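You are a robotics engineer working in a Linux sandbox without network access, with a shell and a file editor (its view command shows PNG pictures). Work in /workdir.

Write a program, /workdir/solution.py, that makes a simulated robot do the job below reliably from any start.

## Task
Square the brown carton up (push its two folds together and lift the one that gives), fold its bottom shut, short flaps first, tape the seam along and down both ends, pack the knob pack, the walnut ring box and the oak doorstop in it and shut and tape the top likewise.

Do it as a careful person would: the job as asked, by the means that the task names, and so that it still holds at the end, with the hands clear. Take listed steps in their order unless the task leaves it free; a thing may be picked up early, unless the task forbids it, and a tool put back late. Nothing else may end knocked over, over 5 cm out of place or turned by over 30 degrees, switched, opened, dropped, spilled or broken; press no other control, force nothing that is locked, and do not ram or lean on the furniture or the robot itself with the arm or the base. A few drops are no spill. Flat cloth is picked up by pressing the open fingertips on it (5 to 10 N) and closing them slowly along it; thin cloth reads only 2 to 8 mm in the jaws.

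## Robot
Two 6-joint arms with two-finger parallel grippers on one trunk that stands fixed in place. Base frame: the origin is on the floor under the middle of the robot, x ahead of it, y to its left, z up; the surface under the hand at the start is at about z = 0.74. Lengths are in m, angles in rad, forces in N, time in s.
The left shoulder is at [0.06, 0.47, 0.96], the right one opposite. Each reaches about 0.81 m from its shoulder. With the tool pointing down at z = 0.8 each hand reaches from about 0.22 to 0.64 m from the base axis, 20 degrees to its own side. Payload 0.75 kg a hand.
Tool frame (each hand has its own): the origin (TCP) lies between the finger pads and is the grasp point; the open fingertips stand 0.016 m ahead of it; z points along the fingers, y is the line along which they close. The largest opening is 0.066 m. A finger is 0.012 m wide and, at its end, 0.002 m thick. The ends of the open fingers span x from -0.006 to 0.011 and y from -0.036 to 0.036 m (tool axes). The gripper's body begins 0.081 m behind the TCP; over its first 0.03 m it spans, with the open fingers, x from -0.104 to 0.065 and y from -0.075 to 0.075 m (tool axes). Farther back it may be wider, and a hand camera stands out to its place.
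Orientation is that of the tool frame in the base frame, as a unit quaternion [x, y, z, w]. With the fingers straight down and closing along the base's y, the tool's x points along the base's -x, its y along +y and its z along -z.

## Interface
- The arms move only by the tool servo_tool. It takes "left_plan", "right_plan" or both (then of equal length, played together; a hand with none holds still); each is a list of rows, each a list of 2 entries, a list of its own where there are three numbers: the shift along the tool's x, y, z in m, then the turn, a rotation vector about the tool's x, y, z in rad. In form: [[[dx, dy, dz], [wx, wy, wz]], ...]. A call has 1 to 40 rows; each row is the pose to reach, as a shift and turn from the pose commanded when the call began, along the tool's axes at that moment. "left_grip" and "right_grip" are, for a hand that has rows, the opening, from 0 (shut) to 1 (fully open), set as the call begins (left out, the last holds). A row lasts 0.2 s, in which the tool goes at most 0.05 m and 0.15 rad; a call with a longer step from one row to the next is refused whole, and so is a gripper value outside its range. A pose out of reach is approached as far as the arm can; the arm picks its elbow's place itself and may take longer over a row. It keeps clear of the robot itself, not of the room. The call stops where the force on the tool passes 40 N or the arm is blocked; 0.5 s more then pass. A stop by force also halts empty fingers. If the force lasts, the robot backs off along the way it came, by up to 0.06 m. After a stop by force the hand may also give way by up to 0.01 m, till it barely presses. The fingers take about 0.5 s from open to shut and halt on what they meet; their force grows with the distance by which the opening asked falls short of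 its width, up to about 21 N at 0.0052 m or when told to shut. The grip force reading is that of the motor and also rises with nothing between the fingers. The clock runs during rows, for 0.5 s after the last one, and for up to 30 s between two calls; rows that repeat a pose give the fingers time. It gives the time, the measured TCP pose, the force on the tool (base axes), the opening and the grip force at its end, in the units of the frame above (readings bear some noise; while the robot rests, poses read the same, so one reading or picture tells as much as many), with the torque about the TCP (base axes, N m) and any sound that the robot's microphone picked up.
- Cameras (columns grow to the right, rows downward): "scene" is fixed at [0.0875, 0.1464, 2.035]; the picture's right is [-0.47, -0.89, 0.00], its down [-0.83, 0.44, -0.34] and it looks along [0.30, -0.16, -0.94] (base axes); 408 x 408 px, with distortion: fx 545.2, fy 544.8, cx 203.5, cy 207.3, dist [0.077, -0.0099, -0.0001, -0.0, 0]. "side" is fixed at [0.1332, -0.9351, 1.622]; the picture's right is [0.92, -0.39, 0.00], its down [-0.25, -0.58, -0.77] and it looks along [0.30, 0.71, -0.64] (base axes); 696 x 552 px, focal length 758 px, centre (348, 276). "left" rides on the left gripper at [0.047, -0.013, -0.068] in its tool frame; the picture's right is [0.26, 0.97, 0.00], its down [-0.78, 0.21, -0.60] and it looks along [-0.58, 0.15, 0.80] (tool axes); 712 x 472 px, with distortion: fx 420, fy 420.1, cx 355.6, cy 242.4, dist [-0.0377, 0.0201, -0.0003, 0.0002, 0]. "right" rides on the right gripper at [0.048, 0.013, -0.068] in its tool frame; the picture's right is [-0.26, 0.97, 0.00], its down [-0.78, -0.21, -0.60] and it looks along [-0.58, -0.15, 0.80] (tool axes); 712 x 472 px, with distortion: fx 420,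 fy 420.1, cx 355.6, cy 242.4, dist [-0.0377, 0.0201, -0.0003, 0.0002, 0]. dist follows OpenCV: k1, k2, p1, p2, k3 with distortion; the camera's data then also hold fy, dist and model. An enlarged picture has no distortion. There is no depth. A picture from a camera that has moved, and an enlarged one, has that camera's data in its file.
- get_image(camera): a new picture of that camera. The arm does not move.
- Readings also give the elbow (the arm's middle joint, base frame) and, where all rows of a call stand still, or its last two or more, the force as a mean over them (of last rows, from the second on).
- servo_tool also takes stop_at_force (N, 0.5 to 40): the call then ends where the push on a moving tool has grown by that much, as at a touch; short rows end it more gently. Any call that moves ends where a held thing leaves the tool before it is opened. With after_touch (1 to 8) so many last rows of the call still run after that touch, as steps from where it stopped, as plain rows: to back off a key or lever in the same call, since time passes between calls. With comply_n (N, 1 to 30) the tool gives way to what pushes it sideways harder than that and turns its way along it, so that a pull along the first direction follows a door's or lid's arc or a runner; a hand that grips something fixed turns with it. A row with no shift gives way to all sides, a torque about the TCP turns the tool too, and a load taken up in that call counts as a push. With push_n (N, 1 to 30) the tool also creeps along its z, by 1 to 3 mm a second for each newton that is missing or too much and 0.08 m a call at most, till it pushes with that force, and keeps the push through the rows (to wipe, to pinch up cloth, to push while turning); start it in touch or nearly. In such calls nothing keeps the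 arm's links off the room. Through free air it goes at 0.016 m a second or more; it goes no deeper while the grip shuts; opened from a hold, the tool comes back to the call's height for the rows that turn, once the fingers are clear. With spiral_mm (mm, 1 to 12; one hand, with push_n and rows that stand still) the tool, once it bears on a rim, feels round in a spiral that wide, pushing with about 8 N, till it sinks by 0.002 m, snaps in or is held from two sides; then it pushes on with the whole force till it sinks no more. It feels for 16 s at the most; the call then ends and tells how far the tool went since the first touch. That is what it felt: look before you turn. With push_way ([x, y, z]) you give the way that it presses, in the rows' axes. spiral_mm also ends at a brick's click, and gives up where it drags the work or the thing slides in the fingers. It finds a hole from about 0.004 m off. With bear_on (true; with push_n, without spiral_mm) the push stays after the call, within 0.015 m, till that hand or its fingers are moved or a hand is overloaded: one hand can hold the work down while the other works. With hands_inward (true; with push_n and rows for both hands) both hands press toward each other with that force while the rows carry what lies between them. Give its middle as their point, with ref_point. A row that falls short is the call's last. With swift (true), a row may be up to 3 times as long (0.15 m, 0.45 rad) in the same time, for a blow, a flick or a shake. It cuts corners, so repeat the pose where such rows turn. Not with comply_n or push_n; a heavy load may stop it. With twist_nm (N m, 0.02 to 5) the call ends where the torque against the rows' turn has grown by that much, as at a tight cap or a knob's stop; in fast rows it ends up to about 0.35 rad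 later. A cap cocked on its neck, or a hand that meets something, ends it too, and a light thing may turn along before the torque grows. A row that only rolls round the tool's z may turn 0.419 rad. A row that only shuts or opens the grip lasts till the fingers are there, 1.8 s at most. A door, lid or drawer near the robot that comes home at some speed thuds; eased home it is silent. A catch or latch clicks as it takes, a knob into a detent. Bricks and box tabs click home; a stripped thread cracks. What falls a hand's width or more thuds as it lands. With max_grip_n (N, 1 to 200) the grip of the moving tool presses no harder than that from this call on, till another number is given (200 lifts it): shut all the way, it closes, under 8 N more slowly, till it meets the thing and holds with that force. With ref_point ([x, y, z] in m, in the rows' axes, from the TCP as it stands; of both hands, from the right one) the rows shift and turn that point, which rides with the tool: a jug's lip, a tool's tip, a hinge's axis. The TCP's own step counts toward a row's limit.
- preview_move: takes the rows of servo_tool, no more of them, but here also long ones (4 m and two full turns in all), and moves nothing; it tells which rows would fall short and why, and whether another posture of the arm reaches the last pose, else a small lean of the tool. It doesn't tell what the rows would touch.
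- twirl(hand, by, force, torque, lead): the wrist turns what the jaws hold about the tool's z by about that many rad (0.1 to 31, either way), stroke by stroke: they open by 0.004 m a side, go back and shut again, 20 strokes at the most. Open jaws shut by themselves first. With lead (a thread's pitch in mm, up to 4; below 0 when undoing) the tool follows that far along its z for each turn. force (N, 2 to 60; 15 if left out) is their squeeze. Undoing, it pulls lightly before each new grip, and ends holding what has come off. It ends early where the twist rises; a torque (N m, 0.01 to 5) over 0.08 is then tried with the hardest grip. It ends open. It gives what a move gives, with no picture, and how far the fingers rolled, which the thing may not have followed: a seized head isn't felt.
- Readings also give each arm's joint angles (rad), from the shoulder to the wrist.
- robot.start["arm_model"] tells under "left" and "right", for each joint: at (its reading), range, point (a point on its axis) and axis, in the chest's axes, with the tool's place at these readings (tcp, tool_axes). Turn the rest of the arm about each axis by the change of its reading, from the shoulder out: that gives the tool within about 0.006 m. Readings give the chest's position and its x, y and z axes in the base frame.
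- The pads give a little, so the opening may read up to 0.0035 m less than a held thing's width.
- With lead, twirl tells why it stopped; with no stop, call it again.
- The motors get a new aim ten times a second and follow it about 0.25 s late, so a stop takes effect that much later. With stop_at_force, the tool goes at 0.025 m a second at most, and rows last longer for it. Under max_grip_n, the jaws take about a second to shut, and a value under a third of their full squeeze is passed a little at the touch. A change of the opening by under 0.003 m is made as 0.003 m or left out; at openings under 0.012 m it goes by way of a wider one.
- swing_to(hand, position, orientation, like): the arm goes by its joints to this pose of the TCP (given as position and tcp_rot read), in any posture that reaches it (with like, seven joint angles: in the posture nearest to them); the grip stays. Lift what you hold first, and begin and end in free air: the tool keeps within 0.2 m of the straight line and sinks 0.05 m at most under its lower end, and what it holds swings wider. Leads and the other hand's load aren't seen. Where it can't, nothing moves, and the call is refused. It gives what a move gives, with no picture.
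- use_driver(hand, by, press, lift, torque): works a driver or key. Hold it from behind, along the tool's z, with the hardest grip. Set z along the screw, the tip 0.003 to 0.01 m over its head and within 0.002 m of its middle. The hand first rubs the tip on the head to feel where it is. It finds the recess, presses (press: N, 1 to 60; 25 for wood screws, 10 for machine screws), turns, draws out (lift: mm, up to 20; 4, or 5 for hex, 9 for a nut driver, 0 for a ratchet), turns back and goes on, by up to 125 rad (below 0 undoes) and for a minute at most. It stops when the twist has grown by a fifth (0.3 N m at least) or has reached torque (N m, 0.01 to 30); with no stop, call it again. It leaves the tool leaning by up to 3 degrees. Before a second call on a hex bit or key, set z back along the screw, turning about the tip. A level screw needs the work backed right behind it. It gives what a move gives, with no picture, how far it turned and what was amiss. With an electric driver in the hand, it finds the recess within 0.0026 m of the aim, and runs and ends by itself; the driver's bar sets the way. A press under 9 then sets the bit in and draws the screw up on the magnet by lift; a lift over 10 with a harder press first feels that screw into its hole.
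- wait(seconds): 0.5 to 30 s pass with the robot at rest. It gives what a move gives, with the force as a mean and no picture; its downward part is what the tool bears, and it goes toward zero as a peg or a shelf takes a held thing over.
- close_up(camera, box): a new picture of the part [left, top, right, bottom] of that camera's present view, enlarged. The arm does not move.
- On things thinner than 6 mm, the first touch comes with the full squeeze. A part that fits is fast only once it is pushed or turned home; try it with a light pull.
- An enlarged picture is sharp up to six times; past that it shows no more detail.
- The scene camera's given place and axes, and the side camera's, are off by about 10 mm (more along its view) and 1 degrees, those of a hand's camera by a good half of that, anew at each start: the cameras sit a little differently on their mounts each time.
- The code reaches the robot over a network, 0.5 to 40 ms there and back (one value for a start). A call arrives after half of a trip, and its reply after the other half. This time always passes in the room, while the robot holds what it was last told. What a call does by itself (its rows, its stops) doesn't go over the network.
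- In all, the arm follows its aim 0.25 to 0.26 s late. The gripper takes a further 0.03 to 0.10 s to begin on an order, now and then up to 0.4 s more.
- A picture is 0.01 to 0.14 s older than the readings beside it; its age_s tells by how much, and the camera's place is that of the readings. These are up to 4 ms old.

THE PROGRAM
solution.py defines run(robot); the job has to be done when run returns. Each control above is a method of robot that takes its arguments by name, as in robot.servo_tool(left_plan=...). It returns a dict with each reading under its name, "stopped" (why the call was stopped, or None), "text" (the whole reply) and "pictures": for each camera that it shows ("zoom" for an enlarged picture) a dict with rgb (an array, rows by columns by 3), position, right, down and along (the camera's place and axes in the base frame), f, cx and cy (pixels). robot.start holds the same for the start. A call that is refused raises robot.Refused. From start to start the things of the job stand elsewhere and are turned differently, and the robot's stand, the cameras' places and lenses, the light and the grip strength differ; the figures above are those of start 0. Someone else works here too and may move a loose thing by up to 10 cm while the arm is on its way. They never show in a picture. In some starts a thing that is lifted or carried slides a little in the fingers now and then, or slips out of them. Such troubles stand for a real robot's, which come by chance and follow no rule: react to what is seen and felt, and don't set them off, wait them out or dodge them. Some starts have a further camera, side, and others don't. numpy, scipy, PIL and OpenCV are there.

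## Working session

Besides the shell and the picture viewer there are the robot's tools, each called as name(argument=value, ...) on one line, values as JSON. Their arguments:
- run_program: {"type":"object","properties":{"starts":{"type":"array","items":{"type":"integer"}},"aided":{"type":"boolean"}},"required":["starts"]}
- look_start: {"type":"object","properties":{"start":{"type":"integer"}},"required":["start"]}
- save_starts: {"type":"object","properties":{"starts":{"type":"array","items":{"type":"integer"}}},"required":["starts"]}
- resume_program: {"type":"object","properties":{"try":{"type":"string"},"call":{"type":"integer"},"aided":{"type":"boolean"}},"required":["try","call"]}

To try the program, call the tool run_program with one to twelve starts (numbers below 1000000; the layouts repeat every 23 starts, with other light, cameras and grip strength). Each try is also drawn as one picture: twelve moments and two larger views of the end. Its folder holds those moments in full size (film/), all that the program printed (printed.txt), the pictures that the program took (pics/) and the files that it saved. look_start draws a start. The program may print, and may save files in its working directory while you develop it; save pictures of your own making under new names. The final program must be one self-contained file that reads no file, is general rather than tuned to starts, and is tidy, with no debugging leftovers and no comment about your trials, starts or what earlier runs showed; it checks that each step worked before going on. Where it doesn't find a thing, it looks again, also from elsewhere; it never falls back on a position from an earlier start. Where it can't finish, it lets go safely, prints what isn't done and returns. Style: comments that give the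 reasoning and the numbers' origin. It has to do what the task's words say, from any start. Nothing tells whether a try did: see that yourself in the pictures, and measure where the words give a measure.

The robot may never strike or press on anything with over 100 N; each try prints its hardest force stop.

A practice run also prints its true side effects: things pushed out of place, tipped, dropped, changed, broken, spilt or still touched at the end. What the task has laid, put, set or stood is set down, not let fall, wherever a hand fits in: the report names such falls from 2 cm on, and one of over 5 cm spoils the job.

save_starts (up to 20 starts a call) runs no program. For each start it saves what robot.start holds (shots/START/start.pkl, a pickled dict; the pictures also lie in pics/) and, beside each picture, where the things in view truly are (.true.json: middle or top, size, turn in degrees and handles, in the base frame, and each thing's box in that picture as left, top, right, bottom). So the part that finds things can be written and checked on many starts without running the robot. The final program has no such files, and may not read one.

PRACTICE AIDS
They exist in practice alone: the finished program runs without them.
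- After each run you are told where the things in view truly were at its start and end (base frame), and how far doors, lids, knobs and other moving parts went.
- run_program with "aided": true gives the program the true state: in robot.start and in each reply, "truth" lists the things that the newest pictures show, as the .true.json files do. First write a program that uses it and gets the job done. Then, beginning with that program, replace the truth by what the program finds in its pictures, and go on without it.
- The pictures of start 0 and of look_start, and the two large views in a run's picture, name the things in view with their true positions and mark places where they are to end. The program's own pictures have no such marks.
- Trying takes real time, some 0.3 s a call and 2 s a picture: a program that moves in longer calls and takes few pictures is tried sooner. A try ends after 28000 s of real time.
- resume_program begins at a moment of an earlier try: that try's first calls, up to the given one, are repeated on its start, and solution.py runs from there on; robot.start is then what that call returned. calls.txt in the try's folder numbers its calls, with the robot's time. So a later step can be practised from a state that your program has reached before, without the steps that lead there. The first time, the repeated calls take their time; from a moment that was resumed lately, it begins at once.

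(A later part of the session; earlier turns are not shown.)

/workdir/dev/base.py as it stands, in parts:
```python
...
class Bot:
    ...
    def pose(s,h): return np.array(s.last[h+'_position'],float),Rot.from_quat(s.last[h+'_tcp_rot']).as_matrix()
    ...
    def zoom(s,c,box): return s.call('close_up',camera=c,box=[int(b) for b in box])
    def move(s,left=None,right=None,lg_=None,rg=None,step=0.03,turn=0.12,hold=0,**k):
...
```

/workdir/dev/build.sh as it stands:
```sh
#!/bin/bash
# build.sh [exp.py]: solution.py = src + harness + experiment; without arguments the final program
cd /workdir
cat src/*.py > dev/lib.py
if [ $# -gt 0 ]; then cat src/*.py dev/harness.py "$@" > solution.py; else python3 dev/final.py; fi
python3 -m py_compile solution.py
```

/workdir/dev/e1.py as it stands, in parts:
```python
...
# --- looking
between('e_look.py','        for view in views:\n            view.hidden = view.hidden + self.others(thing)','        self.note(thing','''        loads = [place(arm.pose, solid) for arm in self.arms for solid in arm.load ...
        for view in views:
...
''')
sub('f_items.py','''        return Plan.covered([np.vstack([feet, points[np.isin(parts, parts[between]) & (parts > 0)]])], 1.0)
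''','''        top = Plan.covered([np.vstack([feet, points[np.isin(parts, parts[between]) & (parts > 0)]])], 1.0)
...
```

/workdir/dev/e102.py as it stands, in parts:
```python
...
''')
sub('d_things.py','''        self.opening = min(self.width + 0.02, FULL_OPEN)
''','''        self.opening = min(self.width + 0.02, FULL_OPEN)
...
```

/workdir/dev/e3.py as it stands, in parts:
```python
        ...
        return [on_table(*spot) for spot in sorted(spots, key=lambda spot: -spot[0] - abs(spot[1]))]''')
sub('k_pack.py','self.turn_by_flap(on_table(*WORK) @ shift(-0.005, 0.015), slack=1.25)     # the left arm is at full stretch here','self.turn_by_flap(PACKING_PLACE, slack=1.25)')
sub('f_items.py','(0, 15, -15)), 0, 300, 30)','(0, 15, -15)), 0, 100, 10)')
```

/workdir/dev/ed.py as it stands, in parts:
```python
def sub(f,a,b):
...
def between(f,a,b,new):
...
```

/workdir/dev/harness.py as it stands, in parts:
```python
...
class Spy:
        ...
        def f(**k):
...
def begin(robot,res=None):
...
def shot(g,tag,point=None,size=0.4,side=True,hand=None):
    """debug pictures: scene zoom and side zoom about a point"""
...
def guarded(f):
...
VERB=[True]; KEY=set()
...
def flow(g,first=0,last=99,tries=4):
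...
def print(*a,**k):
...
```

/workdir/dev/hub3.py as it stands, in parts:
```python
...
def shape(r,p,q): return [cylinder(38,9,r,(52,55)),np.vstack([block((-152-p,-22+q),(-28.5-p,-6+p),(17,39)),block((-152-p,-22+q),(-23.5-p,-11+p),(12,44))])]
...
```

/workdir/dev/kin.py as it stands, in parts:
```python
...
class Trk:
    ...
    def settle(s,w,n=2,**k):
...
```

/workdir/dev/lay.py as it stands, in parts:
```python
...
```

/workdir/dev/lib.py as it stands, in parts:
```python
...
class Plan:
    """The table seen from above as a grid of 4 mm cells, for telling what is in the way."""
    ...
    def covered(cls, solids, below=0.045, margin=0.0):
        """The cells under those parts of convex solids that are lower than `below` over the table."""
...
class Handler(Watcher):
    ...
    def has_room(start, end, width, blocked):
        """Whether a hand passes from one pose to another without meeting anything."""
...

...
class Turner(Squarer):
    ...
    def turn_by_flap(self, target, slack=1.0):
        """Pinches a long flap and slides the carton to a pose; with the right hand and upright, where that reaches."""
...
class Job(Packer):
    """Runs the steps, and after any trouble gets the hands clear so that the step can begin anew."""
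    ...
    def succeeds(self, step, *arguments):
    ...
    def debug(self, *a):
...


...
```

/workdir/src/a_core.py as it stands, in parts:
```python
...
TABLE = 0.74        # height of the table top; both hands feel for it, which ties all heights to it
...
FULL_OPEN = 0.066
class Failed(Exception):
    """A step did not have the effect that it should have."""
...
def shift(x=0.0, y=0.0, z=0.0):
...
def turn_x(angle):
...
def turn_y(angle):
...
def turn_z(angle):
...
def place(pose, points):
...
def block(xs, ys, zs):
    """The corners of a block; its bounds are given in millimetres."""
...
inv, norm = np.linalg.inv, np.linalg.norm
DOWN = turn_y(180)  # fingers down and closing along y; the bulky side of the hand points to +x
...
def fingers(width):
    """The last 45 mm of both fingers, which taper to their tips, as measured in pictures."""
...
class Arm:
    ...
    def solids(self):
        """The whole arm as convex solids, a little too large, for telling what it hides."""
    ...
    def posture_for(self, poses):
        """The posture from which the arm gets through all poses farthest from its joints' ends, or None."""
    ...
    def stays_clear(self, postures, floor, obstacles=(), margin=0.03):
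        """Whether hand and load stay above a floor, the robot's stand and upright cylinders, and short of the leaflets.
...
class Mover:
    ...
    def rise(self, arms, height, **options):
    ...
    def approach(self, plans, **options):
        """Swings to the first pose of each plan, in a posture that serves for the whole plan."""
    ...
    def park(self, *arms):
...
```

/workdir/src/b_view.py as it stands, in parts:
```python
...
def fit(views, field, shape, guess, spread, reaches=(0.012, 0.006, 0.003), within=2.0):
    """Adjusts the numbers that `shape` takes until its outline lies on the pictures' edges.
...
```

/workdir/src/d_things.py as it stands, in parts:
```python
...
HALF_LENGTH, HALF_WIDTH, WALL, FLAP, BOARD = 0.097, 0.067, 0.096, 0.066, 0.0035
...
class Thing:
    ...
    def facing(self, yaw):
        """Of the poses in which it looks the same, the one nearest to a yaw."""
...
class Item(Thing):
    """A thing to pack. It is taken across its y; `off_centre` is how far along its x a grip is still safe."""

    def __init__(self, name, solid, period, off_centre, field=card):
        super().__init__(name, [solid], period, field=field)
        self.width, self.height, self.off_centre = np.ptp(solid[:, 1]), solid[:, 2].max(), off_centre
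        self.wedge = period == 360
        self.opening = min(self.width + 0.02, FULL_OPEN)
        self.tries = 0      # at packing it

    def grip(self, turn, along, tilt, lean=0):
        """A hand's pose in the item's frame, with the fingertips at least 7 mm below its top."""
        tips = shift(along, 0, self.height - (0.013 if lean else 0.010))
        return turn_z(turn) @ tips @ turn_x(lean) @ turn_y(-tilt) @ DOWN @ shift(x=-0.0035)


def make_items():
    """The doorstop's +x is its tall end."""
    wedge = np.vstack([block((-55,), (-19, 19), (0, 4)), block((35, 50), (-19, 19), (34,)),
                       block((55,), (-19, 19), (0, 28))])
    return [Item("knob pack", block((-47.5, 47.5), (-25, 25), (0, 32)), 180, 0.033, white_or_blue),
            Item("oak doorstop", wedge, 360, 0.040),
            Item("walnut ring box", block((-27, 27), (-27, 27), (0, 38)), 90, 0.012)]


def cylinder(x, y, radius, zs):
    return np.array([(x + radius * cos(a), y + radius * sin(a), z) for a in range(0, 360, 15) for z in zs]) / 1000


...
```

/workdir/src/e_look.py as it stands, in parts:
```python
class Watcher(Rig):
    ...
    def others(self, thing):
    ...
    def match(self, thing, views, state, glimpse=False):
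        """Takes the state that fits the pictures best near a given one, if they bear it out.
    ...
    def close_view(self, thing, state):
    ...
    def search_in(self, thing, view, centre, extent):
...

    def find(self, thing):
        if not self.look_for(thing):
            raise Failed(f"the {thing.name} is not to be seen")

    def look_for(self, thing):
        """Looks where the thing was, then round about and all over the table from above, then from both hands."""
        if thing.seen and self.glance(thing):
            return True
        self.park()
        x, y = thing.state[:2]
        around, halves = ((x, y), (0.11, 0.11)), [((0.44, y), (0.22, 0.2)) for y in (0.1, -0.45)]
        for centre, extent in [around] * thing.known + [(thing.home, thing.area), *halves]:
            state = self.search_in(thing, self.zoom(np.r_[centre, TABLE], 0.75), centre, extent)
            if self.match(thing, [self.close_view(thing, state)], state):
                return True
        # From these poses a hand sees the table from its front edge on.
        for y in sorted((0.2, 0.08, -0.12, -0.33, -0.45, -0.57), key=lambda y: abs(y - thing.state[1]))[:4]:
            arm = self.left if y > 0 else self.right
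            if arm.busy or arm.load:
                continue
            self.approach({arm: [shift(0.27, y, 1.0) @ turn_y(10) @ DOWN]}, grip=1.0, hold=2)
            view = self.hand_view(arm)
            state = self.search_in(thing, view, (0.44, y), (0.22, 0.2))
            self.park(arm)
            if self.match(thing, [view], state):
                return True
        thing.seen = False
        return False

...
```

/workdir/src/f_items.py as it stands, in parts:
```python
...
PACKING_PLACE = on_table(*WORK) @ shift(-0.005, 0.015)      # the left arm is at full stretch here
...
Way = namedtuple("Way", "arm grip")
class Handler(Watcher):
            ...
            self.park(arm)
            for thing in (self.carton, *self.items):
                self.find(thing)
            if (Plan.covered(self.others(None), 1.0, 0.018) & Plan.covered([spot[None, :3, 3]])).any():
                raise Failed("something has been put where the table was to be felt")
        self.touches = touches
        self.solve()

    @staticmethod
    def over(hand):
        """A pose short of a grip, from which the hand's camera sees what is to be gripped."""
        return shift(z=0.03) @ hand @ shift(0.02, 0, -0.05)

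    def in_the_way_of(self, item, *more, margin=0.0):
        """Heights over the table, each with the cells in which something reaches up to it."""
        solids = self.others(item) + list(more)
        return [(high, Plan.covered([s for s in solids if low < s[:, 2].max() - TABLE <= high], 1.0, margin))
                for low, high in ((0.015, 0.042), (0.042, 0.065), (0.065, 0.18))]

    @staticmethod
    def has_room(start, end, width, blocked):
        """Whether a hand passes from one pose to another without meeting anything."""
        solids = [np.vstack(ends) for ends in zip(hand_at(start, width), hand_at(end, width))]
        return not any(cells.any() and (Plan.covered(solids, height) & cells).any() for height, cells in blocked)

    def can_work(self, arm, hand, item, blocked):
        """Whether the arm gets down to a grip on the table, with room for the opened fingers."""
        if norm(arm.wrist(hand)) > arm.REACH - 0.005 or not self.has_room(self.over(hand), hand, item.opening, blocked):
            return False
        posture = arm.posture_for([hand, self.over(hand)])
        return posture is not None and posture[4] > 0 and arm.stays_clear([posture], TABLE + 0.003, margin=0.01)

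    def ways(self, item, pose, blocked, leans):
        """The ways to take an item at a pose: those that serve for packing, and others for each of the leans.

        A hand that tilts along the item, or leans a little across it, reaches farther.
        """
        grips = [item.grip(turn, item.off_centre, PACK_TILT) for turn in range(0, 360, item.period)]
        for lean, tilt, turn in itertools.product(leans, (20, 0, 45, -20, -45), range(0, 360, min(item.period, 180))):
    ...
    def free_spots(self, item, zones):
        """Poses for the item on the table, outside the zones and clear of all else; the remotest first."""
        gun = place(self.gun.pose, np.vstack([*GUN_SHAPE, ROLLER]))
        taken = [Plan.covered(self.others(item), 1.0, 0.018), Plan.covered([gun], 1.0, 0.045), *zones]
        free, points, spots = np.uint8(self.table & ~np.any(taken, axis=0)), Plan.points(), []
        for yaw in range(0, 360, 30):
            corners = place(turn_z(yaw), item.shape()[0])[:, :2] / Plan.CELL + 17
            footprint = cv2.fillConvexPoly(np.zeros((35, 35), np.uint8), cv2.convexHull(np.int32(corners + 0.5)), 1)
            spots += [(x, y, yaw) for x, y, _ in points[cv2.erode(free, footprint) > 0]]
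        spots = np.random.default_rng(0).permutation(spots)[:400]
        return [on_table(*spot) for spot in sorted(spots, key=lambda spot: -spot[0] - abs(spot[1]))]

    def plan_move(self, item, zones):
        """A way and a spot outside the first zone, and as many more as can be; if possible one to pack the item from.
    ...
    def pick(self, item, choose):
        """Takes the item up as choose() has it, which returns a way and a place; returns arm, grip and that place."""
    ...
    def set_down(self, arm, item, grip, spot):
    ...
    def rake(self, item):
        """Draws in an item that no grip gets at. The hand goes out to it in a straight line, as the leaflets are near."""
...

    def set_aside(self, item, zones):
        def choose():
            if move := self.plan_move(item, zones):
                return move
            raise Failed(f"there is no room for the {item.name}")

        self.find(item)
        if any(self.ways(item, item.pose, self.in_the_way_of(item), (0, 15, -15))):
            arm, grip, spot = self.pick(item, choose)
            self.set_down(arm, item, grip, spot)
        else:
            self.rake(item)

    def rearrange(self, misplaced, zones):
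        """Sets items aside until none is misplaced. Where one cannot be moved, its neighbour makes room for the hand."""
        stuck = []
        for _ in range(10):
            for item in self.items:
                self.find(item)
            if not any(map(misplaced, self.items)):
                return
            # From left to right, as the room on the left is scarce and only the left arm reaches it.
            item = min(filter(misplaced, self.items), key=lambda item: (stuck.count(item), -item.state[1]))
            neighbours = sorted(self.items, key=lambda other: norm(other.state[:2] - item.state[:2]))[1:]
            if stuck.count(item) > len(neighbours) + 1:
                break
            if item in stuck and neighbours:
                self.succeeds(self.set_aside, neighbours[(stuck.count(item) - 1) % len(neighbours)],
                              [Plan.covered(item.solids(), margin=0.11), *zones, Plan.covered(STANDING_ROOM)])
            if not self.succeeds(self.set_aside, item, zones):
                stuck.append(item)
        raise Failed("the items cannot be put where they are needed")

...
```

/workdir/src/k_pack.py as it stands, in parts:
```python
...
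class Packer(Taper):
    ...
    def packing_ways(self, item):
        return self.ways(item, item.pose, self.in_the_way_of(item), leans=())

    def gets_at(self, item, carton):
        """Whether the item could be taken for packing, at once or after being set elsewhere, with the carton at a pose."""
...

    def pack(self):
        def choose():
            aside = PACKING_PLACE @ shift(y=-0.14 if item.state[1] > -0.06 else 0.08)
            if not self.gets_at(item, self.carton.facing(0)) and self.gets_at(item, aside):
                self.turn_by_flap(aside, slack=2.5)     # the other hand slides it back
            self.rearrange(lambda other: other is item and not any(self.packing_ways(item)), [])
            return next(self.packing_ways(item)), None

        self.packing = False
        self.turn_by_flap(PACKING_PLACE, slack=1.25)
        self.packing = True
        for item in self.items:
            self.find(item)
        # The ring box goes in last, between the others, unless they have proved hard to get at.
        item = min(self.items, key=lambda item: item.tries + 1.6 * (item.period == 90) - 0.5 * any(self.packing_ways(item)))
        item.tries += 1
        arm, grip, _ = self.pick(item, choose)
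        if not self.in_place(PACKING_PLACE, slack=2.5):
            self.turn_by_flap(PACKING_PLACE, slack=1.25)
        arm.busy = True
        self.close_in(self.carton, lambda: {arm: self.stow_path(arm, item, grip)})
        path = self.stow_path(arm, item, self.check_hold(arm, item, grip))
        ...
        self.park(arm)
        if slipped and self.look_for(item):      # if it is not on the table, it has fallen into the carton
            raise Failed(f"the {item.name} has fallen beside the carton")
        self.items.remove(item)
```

```bash
cd /workdir/dev; cat > p120.py <<'EOF'
from ed import *
sub('d_things.py', '''    """A thing to pack. It is taken across its y; `off_centre` is how far along its x a grip is still safe."""

    def __init__(self, name, solid, period, off_centre, field=card):
        super().__init__(name, [solid], period, field=field)
        self.width, self.height, self.off_centre = np.ptp(solid[:, 1]), solid[:, 2].max(), off_centre
        self.wedge = period == 360
        self.opening = min(self.width + 0.02, FULL_OPEN)
        self.tries = 0      # at packing it
''', '''    """A thing to pack. It is taken across its y; `off_centre` is how far along its x a grip is still safe.

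    Its `rests` are its solid as it lies flat, then as it may lie or stand after slipping from the fingers.
    """

    def __init__(self, name, rests, off_centre, field=card, wedge=False):
        super().__init__(name, rests[:1], 360, field=field)
        self.rests, self.off_centre, self.wedge = rests, off_centre, wedge
        self.tries = 0      # at packing it
        self.over_carton = False    # it was there when last in the hand
        self.rest_on(rests[0])

    def rest_on(self, solid):
        self.shape = self.marks = partial(list, [solid])
        length, self.width, self.height = np.ptp(solid, axis=0)
        self.period = 360 if self.wedge else 90 if length == self.width else 180
        self.opening = min(self.width + 0.02, FULL_OPEN)
        self.on_end = self.height > WALL - 0.01     # the flaps would not shut over it
''')
between('d_things.py', '''    return [Item("knob pack"''', '''def cylinder''', '''    on_its_sides = [place(shift(z=0.019) @ turn_x(angle) @ shift(z=-0.017), wedge) for angle in (90, -90)]
    return [Item("knob pack", boxes((95, 50, 32), (95, 32, 50), (32, 50, 95)), 0.033, white_or_blue),
            Item("oak doorstop", [wedge, *on_its_sides], 0.040, wedge=True),
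            Item("walnut ring box", boxes((54, 54, 38), (54, 38, 54)), 0.012)]


''')
sub('d_things.py', '''def make_items():
''', '''def boxes(*sizes):
    return [block((-x / 2, x / 2), (-y / 2, y / 2), (0, z)) for x, y, z in sizes]


def make_items():
''')
sub('e_look.py', '''    def find(self, thing):
''', '''    def tell_rest(self, item, view, state):
        """Sees whether an item, found as if it lay flat, clearly rests on another face. Returns its state."""
        def attempt(rest):
            item.rest_on(rest)
            found = self.search_in(item, view, state[:2], (0.04, 0.04))
            found, support, in_sight = fit([view], item.field, item.outline, found, item.spread)
            return support * (rest is item.rests[0] or in_sight > 0.7), found, rest

        view.hidden = view.hidden + self.others(item)
        (flat, *_), *others = results = list(map(attempt, item.rests))
        self.debug("rests", *(int(100 * result[0]) for result in results))
        support, found, rest = max(others, key=lambda result: result[0])
        tipped = support > max(0.75, flat + 0.1)
        item.rest_on(rest if tipped else item.rests[0])
        return found if tipped else state

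    def find(self, thing):
''')
sub('e_look.py', '''        for centre, extent in [around] * thing.known + [(thing.home, thing.area), *halves]:
            state = self.search_in(thing, self.zoom(np.r_[centre, TABLE], 0.75), centre, extent)
            if self.match(thing, [self.close_view(thing, state)], state):
                return True
''', '''        for centre, extent in [around] * thing.known + [(thing.home, thing.area), *halves]:
            state = self.search_in(thing, self.zoom(np.r_[centre, TABLE], 0.75), centre, extent)
            view = self.close_view(thing, state)
            if thing in self.items and thing.known:
                state = self.tell_rest(thing, view, state)
            if self.match(thing, [view], state):
                return True
''')
sub('f_items.py', '''place(turn_z(yaw), item.shape()[0])''', '''place(turn_z(yaw), item.rests[0])''')
sub('f_items.py', '''    def set_aside(self, item, zones):
        def choose():
            if move := self.plan_move(item, zones):
                return move
            raise Failed(f"there is no room for the {item.name}")

        self.find(item)
        if any(self.ways(item, item.pose, self.in_the_way_of(item), (0, 15, -15))):
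            arm, grip, spot = self.pick(item, choose)
            self.set_down(arm, item, grip, spot)
        else:
            self.rake(item)
''', '''    def plan_laying(self, item):
        """A way to take an item that stands on end, then that grip as the item lies flat, and a spot for it.

        The hand takes it by its top and tilts from one side over to the other.
        """
        blocked = self.in_the_way_of(item)
        spots = sorted(self.free_spots(item, []), key=lambda spot: norm(spot[:2, 3] - (0.42, item.state[1])))
        for tilt, turn, arm in itertools.product((-40, 45, -30, -50), (0, 180), self.arms):
            grip = shift(z=-0.006) @ item.grip(0, 0, tilt)
            laid = shift(z=item.rests[0][:, 2].mean()) @ turn_y(90 * np.sign(tilt)) @ shift(z=-item.height / 2) @ grip
            if self.can_work(arm, item.pose @ turn_z(turn) @ grip, item, blocked):
                for spot in spots:
                    if self.can_work(arm, spot @ laid, item, blocked):
                        return Way(arm, turn_z(turn) @ grip), (laid, spot)
        return None

    def set_aside(self, item, zones):
        def choose():
            if move := self.plan_laying(item) if item.on_end else self.plan_move(item, zones):
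                return move
            raise Failed(f"there is no room for the {item.name}")

        self.find(item)
        ways = self.ways(item, item.pose, self.in_the_way_of(item), (0, 15, -15))
        if not (self.plan_laying(item) if item.on_end else any(ways)):
            return self.rake(item)
        arm, grip, spot = self.pick(item, choose)
        if item.on_end:
            item.rest_on(item.rests[0])
            grip, spot = spot
            arm.put_back = partial(self.set_down, arm, item, grip, spot)
        self.set_down(arm, item, grip, spot)
''')
sub('f_items.py', '''            for item in self.items:
                self.find(item)
            if not any(map(misplaced, self.items)):
                return
            # From left to right, as the room on the left is scarce and only the left arm reaches it.
            item = min(filter(misplaced, self.items), key=lambda item: (stuck.count(item), -item.state[1]))
            neighbours = sorted(self.items, key=lambda other: norm(other.state[:2] - item.state[:2]))[1:]
''', '''            items = list(filter(self.look_for, self.items))     # one that the carton hides is sought when its turn comes
            if not any(map(misplaced, items)):
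                return
            # From left to right, as the room on the left is scarce and only the left arm reaches it.
            item = min(filter(misplaced, items), key=lambda item: (stuck.count(item), -item.state[1]))
            neighbours = sorted(items, key=lambda other: norm(other.state[:2] - item.state[:2]))[1:]
''')
sub('k_pack.py', '''        return self.ways(item, item.pose, self.in_the_way_of(item), leans=())
''', '''        return (way for way in self.ways(item, item.pose, self.in_the_way_of(item), leans=()) if not item.on_end)
''')
sub('k_pack.py', '''    def pack(self):
        def choose():
            aside = PACKING_PLACE @ shift(y=-0.14 if item.state[1] > -0.06 else 0.08)
            if not self.gets_at(item, self.carton.facing(0)) and self.gets_at(item, aside):
                self.turn_by_flap(aside, slack=2.5)     # the other hand slides it back
            self.rearrange(lambda other: other is item and not any(self.packing_ways(item)), [])
            return next(self.packing_ways(item)), None
''', '''    @staticmethod
    def asides(item):
        """Where the carton can be slid to; first the place that is farther from the item."""
        return [PACKING_PLACE @ shift(y=y) for y in (-0.14, 0.08)][::1 if item.state[1] > -0.06 else -1]

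    def uncover(self, item):
        """Looks for an item, also behind the carton."""
        for aside in self.asides(item):
            if self.look_for(item):
                return True
            self.turn_by_flap(aside, slack=2.5)
        return self.look_for(item)

    def pack(self):
        def choose():
            aside = self.asides(item)[0]
            if not self.gets_at(item, self.carton.facing(0)) and self.gets_at(item, aside):
                self.turn_by_flap(aside, slack=2.5)     # the other hand slides it back
            self.rearrange(lambda other: other is item and not any(self.packing_ways(item)), [])
            if not item.seen:
                raise Failed(f"the {item.name} is gone")
            return next(self.packing_ways(item)), None
''')
sub('k_pack.py', '''        for item in self.items:
            self.find(item)
        # The ring''', '''        for item in self.items:
            if self.uncover(item):
                item.over_carton = False
            elif item.over_carton:      # it has slipped out there and is not on the table, so it is in the carton
                return self.items.remove(item)
            else:
                raise Failed(f"the {item.name} is not to be seen")
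        # The ring''')
sub('k_pack.py', '''        arm.busy = True
        self.close_in''', '''        arm.busy = item.over_carton = True
        self.close_in''')
sub('k_pack.py', '''        if slipped and self.look_for(item):      # if it is not on the table, it has fallen into the carton
            raise Failed(f"the {item.name} has fallen beside the carton")
''', '''        if slipped:
            raise Failed(f"the {item.name} has slipped from the fingers")
''')
EOF
cat ed.py; python3 p120.py && cd .. && dev/build.sh && grep -n "item.period\|\.wedge" src/*.py | cut -c1-170; sed -n '80,140p' dev/harness.py; ls dev/*.py | tr '\n' ' '
```

```text
def sub(f,a,b):
    f='/workdir/src/'+f.removesuffix('.py')+'.py'; s=open(f).read(); assert s.count(a)==1,(f,a,s.count(a)); open(f,'w').write(s.replace(a,b))
def between(f,a,b,new):
    f='/workdir/src/'+f.removesuffix('.py')+'.py'; s=open(f).read(); assert s.count(a)==1,(f,a,s.count(a)); i=s.index(a); j=s.index(b,i) if b else len(s); open(f,'w').write(s[:i]+new+s[j:])
src/d_things.py:68:        self.rests, self.off_centre, self.wedge = rests, off_centre, wedge
src/d_things.py:76:        self.period = 360 if self.wedge else 90 if length == self.width else 180
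src/e_look.py:35:        if isinstance(thing, Item) and thing.wedge:     # from above, a wedge's two ends look much alike
src/f_items.py:99:        grips = [item.grip(turn, item.off_centre, PACK_TILT) for turn in range(0, 360, item.period)]
src/f_items.py:100:        for lean, tilt, turn in itertools.product(leans, (20, 0, 45, -20, -45), range(0, 360, min(item.period, 180))):
src/f_items.py:101:            along = 0.03 * cos(turn) if item.wedge else -0.8 * item.off_centre * tilt / 45
src/f_items.py:224:            if item.wedge and abs(way @ item.pose[:3, 1]) < 0.8:
src/f_items.py:226:            tip = place(item.pose, (0.008, 0, 0.009)) - 0.046 * way if item.wedge else place(item.pose, (0, 0, item.height))
src/f_items.py:227:            for lean, arm in itertools.product((40, 46) if item.wedge else (40, 46, 52, 57), self.arms):
src/f_items.py:228:                ends = [hand(arm, tip - 0.005 * way, lean), hand(arm, tip + pull + item.wedge * 0.015 * way, 30)]
src/f_items.py:248:        if item.wedge:
src/k_pack.py:77:        item = min(self.items, key=lambda item: item.tries + 1.6 * (item.period == 90) - 0.5 * any(self.packing_ways(item)))
        except Exception:
            t=traceback.format_exc().splitlines(); print('\n'.join([l.strip()[20:] for l in t if l.strip().startswith('File')][-5:]+t[-1:]))
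        robot.close_up(camera='scene',box=[0,0,20,20])
    return run
TRACE=[False]
_play2=Mover.play
def _tplay(s,postures,**k):
    try: _play2(s,postures,**k)
    finally:
        if TRACE[0]:
            L=s.robot.last
            print(s.robot.n,*[f"{h.name[0]} {(h.pose[:3,3]*1e3).round().astype(int)} c{((h.command-h.reading)[:3,3]*1e3).round().astype(int)} F{np.round(L[h.name+'_wrist_force']).astype(int)}".replace('  ',' ').replace('[ ','[') for h in postures])
Mover.play=_tplay
_dbg0=Job.debug
def _dbg2(s,*a):
    if isinstance(a[0],str) and a[0]=='tape':
        print(s.robot.n,'tape %.2f'%a[1],np.round(np.array(a[2])*1e3))
        for i,v in enumerate(a[3]): cv2.imwrite(f'tape_{s.robot.n:04d}_{i}.jpg',np.uint8(np.clip(v.rgb,0,255))[...,::-1])
    elif VERB[0] or (isinstance(a[0],str) and a[0] in KEY): _dbg0(s,*a)
VERB=[True]; KEY=set()
Job.debug=_dbg2
def flow(g,first=0,last=99,tries=4):
    steps=[("cal",g.calibrate),("survey",g.survey),("square",g.square_up),("stand",g.stand_up),("bottom",g.shut),("over",g.turn_over)]+[(n,g.pack) for n in("one","two","three")]+[("top",g.shut)]
    for name,step in steps[first:last]:
        if not any(g.succeeds(step) for _ in range(tries)): print('NOT DONE',name); return
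        mark(g,name)
import builtins
def print(*a,**k):
    with open('log.txt','a') as f: builtins.print(*a,**k,file=f)
_succ=Job.succeeds
def _dsucc(s,step,*a):
    def wrapped(*a):
        try: step(*a)
        except Exception as e:
            t=traceback.extract_tb(e.__traceback__); print(s.robot.n,'FAIL','>'.join(f.name for f in t[1:] if f.name[0] not in '_<' and f.name not in('play','move','stay'))[:110],':',str(e)[:100])
            try: shot(s,'fail',size=0.6,side=False)
            except Exception: pass
            raise
    return _succ(s,wrapped,*a)
Job.succeeds=_dsucc
_lg=Job.let_go
def _dlg(s):
    try: _lg(s)
    except Exception as e:
        print(s.robot.n,'FAIL let_go','>'.join(f.name for f in traceback.extract_tb(e.__traceback__)[1:] if f.name[0] not in '_<')[:80],str(e)[:100]); raise
Job.let_go=_dlg
def _trace(s,name,k,r):
    g=getattr(s,'g',None)
    with open('trace.txt','a') as f:
        fr=[x.name for x in traceback.extract_stack()[::-1] if x.name not in('play','move','stay','_dplay','_tplay','f','_trace','<dictcomp>','<genexpr>')][:2]
        o=[str(s.n),name[:5],'<'.join(fr)]
        if g and name=='servo_tool':
            for h in g.arms:
                if h.name+'_plan' in k:
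                    j=np.delete(r[h.name+'_joint angles'],2); p=h.actual(j)[:3,3]
                    o.append(f"{h.name[0]} {(p*1e3).round().astype(int)} c{((place(h.command@shift(z=-TIP)@motion(*k[h.name+'_plan'][-1]),(0,0,TIP))-h.nominal(j)[:3,3])*1e3).round().astype(int)} F{np.round(r[h.name+'_wrist_force']).astype(int)} w{r[h.name+'_grip_width']*1e3:.0f}")
        for t in r.get('truth',[]):
            if t['name'] in('brown carton','knob pack','walnut ring box','oak doorstop','red tape gun'):
                old=s.T.get(t['name']); c=np.array(t['centre'])
                if old is None or norm(c-old['centre'])>0.008: o.append(f"[{t['name'].split()[-1]} {(c*1e3).round().astype(int)} {t['yaw']:.0f} t{t.get('tilt',0):.0f}]")
        builtins.print(' '.join(' '.join(o).split()).replace('[ ','['),file=f)
dev/base.py dev/c1.py dev/cam.py dev/drop.py dev/dry.py dev/dry2.py dev/e1.py dev/e10.py dev/e101.py dev/e102.py dev/e102b.py dev/e11.py dev/e110.py dev/e112.py dev/e116.py dev/e12.py dev/e13.py dev/e14.py dev/e15.py dev/e16.py dev/e17.py dev/e18.py dev/e19.py dev/e2.py dev/e20.py dev/e21.py dev/e22.py dev/e23.py dev/e24.py dev/e25.py dev/e26.py dev/e27.py dev/e28.py dev/e29.py dev/e3.py dev/e30.py dev/e31.py dev/e32.py dev/e33.py dev/e34.py dev/e35.py dev/e36.py dev/e37.py dev/e38.py dev/e39.py dev/e4.py dev/e40.py dev/e41.py dev/e42.py dev/e43.py dev/e44.py dev/e45.py dev/e46.py dev/e5.py dev/e6.py dev/e7.py dev/e8.py dev/e9.py dev/e_tmp.py dev/ed.py dev/ed1.py dev/ed2.py dev/ed3.py dev/ed4.py dev/ed5.py dev/ed6.py dev/ed_a.py dev/ed_b.py dev/ed_c.py dev/ed_d.py dev/ed_e.py dev/ed_f.py dev/ed_g.py dev/ed_h.py dev/ed_i.py dev/ed_j.py dev/ed_k.py dev/ed_l.py dev/ed_m.py dev/ends.py dev/fake.py dev/fall.py dev/final.py dev/fite.py dev/fitk.py dev/fitt.py dev/full.py dev/fulldrop.py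 dev/g1.py dev/g2.py dev/g3.py dev/gp.py dev/gq.py dev/gr.py dev/gt.py dev/gt2.py dev/gt3.py dev/harness.py dev/hd.py dev/hg.py dev/hh.py dev/hub.py dev/hub2.py dev/hub3.py dev/hub4.py dev/hub5.py dev/hue.py dev/kin.py dev/lay.py dev/ld.py dev/lf.py dev/lib.py dev/mm.py dev/mont.py dev/ne.py dev/near.py dev/p1.py dev/p120.py dev/p2.py dev/p3.py dev/p4.py dev/p5.py dev/pb.py dev/plan.py dev/rect.py dev/res.py dev/rk.py dev/sees.py dev/sim.py dev/slide.py dev/solution_109.py dev/solution_113.py dev/solution_115.py dev/solution_116.py dev/solution_118.py dev/solution_keep.py dev/sq.py dev/st.py dev/stand.py dev/sw.py dev/t1.py dev/t10.py dev/t11.py dev/t12.py dev/t13.py dev/t14.py dev/t15.py dev/t2.py dev/t3.py dev/t4.py dev/t5.py dev/t6.py dev/t7.py dev/t8.py dev/t9.py dev/tab.py dev/tru.py dev/txt.py dev/x1.py dev/x2.py dev/x3.py dev/x4.py dev/y1.py dev/y2.py dev/y3.py dev/y4.py dev/y5.py 
```

```bash
cd /workdir; cat dev/final.py; sed -n 1,200p dev/dry.py | cut -c1-220
```

```text
import glob,re
s=''.join(open(f).read() for f in sorted(glob.glob('/workdir/src/*.py')))
s=re.sub(r'^ *self\.(debug|note)\(.*\n','',s,flags=re.M)
s=re.sub(r'\n    def (debug|note)\(self, \*\w+\):\n        pass\n','',s)
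open('/workdir/solution.py','w').write(s)
from lay import *
import traceback, inspect
from scipy.spatial import ConvexHull
import os; EDGE=float(os.environ.get("EDGE",.008))
Arm.give=lambda s,j,f:0.0
_read=Arm.read
Arm.read=lambda s,r:r and _read(s,r)
Mover.press=lambda s,p,f,within=0,**o:s.move(p,**o)
def cloud(s):
    s=s if len(s)<20 else s[::3]
    return np.vstack([a+(b-a)*t for a,b in itertools.combinations(s,2) for t in (0,.25,.5,.75,1)])
def depth(solid,pts):
    lo,hi=solid.min(0),solid.max(0); pts=pts[np.all((pts>lo)&(pts<hi),1)]
    if not len(pts): return 0
    e=ConvexHull(solid).equations; return max(0,(-(pts@e[:,:3].T+e[:,3]).max(1)).max())
def where():
    return '>'.join([f.function for f in inspect.stack(0)[::-1] if f.filename.endswith('lib.py') and f.function not in('play','move','stay','succeeds','<genexpr>','<lambda>','plan','settle','seal','shut','square_up','<li
class Dry(Job):
    def play(s,postures,grip=None,hold=1,**o):
        s.calls+=1; w=where()
        for arm,path in postures.items():
            if grip is not None: arm.width=(grip[arm] if isinstance(grip,dict) else grip)*FULL_OPEN
            for q in path[::-2]:
                P=arm.actual(q); H=hand_at(P,arm.width)[:4]+[place(P,f) for f in fingers(arm.width)+whole_fingers(arm.width,45)]; L=[place(P,l) for l in arm.load]; pts=np.vstack(H+L)
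                body=np.vstack(H[:4]+L)
                s.worst('table',w,TABLE+0.002-np.vstack(H[:4]+(L if 'roll' in w or 'bring' in w else []))[:,2].min())
                s.worst('platform',w,np.minimum(0.2-pts[:,0],0.836-pts[:,2]).max())
                s.worst('stand',w,np.minimum(pts[:,0]-s.stand-np.minimum(0.45*(pts[:,2]-TABLE),0.03),1.02-pts[:,2]).max())
                for t in (s.gun,*s.items,s.carton):
                    if not t.seen or pts[:,2].min()>t.top: continue
                    own=t is s.carton or (t is s.gun and 'gun' in w) or (t is s.cur and ('pick' in w or 'set_down' in w))
                    if t is s.carton and ('pack' in w or 'lay_tape' in w): continue
                    C=np.vstack([cloud(x) for x in t.solids()])
                    s.worst(t.name[:6],w,max(depth(h,C) for h in (H[:4] if own and t is not s.carton else H[:4]+L if own else H+L)))
            arm.joints=path[-1].copy(); arm.reading=arm.command=arm.nominal(path[-1])
        A,B=(hand_at(a.pose,a.width)[:4]+[place(a.pose,l) for l in a.load] for a in s.arms)
        if norm(s.left.pose[:3,3]-s.right.pose[:3,3])<0.35:
            C=np.vstack([cloud(b) for b in B]); s.worst('hands',w,max(depth((a[:,None]+block(*[(-6,6)]*3)).reshape(-1,3),C) for a in A))
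    def swing_to(s,arm,posture): arm.aim_at(posture)
    def worst(s,k,w,d):
        if d>0.002: s.hits[k,w]=max(s.hits.get((k,w),0),d)
    def bend_over(s,arm,end):
        before, after = (arm.parked((end[3], np.copysign(0.5, j[4]), end[5])) for j in (arm.posture, end))
        s.swing({arm:before}); arm.joints=arm.posture=after; arm.reading=arm.command=arm.nominal(after)
    def grip(s,arms,width):
        Job.grip(s,arms,width); w=inspect.stack(0)[1].function
        if width==0:
            for a in arms: a.width={'pick':s.cur and s.cur.width-.001,'take_gun':.022}.get(w,.003)
    def pick(s,item,choose): s.cur=item; s.log.append(item.name[0]); return Job.pick(s,item,choose)
    def set_down(s,arm,item,grip,spot): s.cur=item; return Job.set_down(s,arm,item,grip,spot)
    def match(s,t,v,st,glimpse=False): t.seen=True; return True
    def find(s,t):
        t.seen=True
        if t is s.carton and s.moved is not None and inspect.stack(0)[1].function in('square','find_standing') and s.calls>s.moved+8:
            s.moved=s.calls; t.state[:3]+=s.rng.normal(0,(.003,.003,1.2))+((0,s.rng.uniform(0,.025),0) if len(t.state)==4 else 0)
    def find_flat(s): pass
    def zoom(s,*a): pass
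    def hand_view(s,a): pass
    def close_view(s,*a): pass
    def stay(s,arms,max_grip_n=None,**o):
        Job.stay(s,arms,**o)
        if max_grip_n: s.right.width=.022
    def seat(s,arm,grip,shape,field,views,swivels=(0,),twist=0):
        if len(swivels)>1: grip=grip@inv(motion((0,0,0),(0,np.radians(s.rng.uniform(-8,6)),0)))
        arm.load=[place(inv(grip),x) for x in shape]; return grip,1
    def check_tape(s): s.find_standing(); s.end_views()
    def succeeds(s,step,*a):
        def f(*a):
            try: step(*a)
            except Failed as e:
                if sum('!' in l for l in s.log)<3: s.log.append('\n    !'+'>'.join(f.name for f in traceback.extract_tb(e.__traceback__)[1:] if f.name not in('move','settle','<dictcomp>','plan','follow'))[-60:]+': '+str(
                raise
        return Job.succeeds(s,f,*a)
lib.print=lambda *a:None
def setup(n,seed):
    g=layout(n,Dry); g.log=[]; g.hits={}; g.calls=0; g.cur=None; g.moved=0; g.rng=r=np.random.default_rng(seed*100+n); P=Plan.points()
    g.robot.Refused=KeyError; g.robot.wait=lambda **k:None
    g.stand=(g.leaf[0]-.085) if g.leaf is not None else 1
    for a in g.arms: a.errors=r.normal(0,1,9)*g.ARM_SPREAD*0.8; a.rebase()
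    far=max(.615,np.vstack(g.others(None))[:,0].max()+.025); g.left.far=g.right.far=far
    if seed:
        it=(g.items+[g.carton,g.gun])[r.integers(5)]; s0=it.state.copy()
        for _ in range(100):
            it.state=s0+np.r_[r.uniform(-.07,.07,2),r.uniform(-20,20)]; c=np.vstack(it.solids())
            if not (Plan.covered(it.solids())&Plan.covered(g.others(it),1,.01)).any() and c[:,0].min()>.26 and c[:,0].max()<far-.02 and c[:,1].max()<LEFT[n] and c[:,1].min()>LEFT[n]-.8: g.log.append('(%s %s)'%(it.name[:4
        else: it.state=s0
    g.table=(P[...,0]>.282)&(P[...,0]<far-.009)&(P[...,1]<LEFT[n]-EDGE)&(P[...,1]>LEFT[n]-.8)&(P[...,1]>g.gun.state[1])
    g.park(); g.hits={}
    return g
def simulate(a):
    n,seed,last=a; t=time.time(); g=setup(n,seed)
    for name,step in list(g.steps())[2:last]:
        if not any(g.succeeds(step) for _ in range(2)): g.log.append('NOT DONE '+name); break
        g.log.append('|')
    print(n,seed,'%.0fs'%(time.time()-t),''.join(g.log),*['\n    x %s %s %.0f'%(*k,d*1e3) for k,d in g.hits.items() if not(k[0]=='carton' and 'fold_short' in k[1] or k[0]=='stand' and ('lay_tape' in k[1] or 'bring' in k[
if __name__=='__main__':
    seeds=eval(sys.argv[1]); last=int(sys.argv[2]); ns=list(map(int,sys.argv[3:])) or range(23)
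    from multiprocessing import Pool
    Pool(2).map(simulate,[(n,s,last) for s in seeds for n in ns],1)
```

```bash
cd /workdir/dev; cat > e120.py <<'EOF'

QUIET=True; VERB[0]=False
_dbg3=Job.debug
def _dbg4(s,*a):
    if isinstance(a[0],str) and a[0]=='rests': print(s.robot.n,*a)
    else: _dbg3(s,*a)
Job.debug=_dbg4
def tru(g,item):
    g.robot.get_image(camera='scene'); t=g.robot.T[item.name]
    print('   TRUE',item.name,t['centre'],t['yaw'],'tilt',t.get('tilt'),'| seen',item.seen,np.round(item.state,3),'w%.0f h%.0f'%(item.width*1e3,item.height*1e3))
def pitch(g,item,flip=0):
    """lays the item over by 90 degrees about its gripped axis"""
    L=np.ptp(item.shape()[0][:,0]); H=item.height; W=item.width
    def choose():
        blocked=g.in_the_way_of(item); spots=sorted(g.free_spots(item,[]),key=lambda s:norm(s[:2,3]-(0.5,0.1)))
        for tilt,turn,arm in itertools.product((45,-45),range(0,360,min(item.period,180)),g.arms):
            s=np.sign(tilt); grip=shift(-s*(L/2-0.016),0,H-0.015)@turn_y(-tilt)@DOWN@shift(x=-0.0035)
            T=shift(z=L/2)@turn_y(90*s)@shift(z=-H/2)
            if g.can_work(arm,item.pose@turn_z(turn)@grip,item,blocked):
                for spot in spots:
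                    if g.can_work(arm,spot@T@grip,item,blocked): return Way(arm,turn_z(turn)@grip),(T@grip,spot)
        raise Failed('no pitch')
    g.find(item); arm,grip,(laid,spot)=g.pick(item,choose)
    item.rest_on(boxes((H*1e3,W*1e3,L*1e3))[0]); g.set_down(arm,item,laid,spot)
    item.rest_on(item.rests[0]); item.seen=False
def side_drop(g,item):
    def choose():
        return next(g.ways(item,item.pose,g.in_the_way_of(item),(0,))),None
    g.find(item); arm,grip,_=g.pick(item,choose)
    for spot in sorted(g.free_spots(item,[]),key=lambda s:norm(s[:2,3]-(0.45,item.state[1]))):
        for a in (70,-70):
            hand=spot@shift(z=0.05)@turn_x(a)@shift(z=-0.017)@grip
            p=arm.posture_for([shift(z=0.08)@hand,hand])
            if p is not None and arm.stays_clear([p],TABLE+0.08) and g.has_room(shift(z=.08)@hand,hand,0.066,g.in_the_way_of(item)):
                g.approach({arm:[shift(z=0.08)@hand,hand]}); g.settle({arm:hand}); g.grip([arm],0.066); g.move({arm:hand@shift(z=-0.04)}); g.rise([arm],0.08); g.park(); item.state[:2]=spot[:2,3]; return
    raise Failed('no drop')
def exp(robot):
    g=begin(robot); R=g.robot; flow(g,0,2)
    K,D,B=g.items
    for it in g.items: it.seen=False; g.look_for(it); tru(g,it)
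    def test(f,it):
        ok=g.succeeds(f,g,it); print('--',f.__name__,it.name,ok); g.look_for(it); tru(g,it); shot(g,'tip',(*it.state[:2],0.76),0.25,side=False)
    test(pitch,K)
    g.succeeds(g.rearrange,lambda i:i.on_end,[]); tru(g,K)
    test(pitch,B); test(side_drop,D); test(side_drop,K)
    for it in g.items:
        print('aside',g.succeeds(g.set_aside,it,[Plan.covered(it.solids())])); g.look_for(it); tru(g,it)
run=guarded(exp)
EOF
./build.sh dev/e120.py
```

```text
(no output)
```

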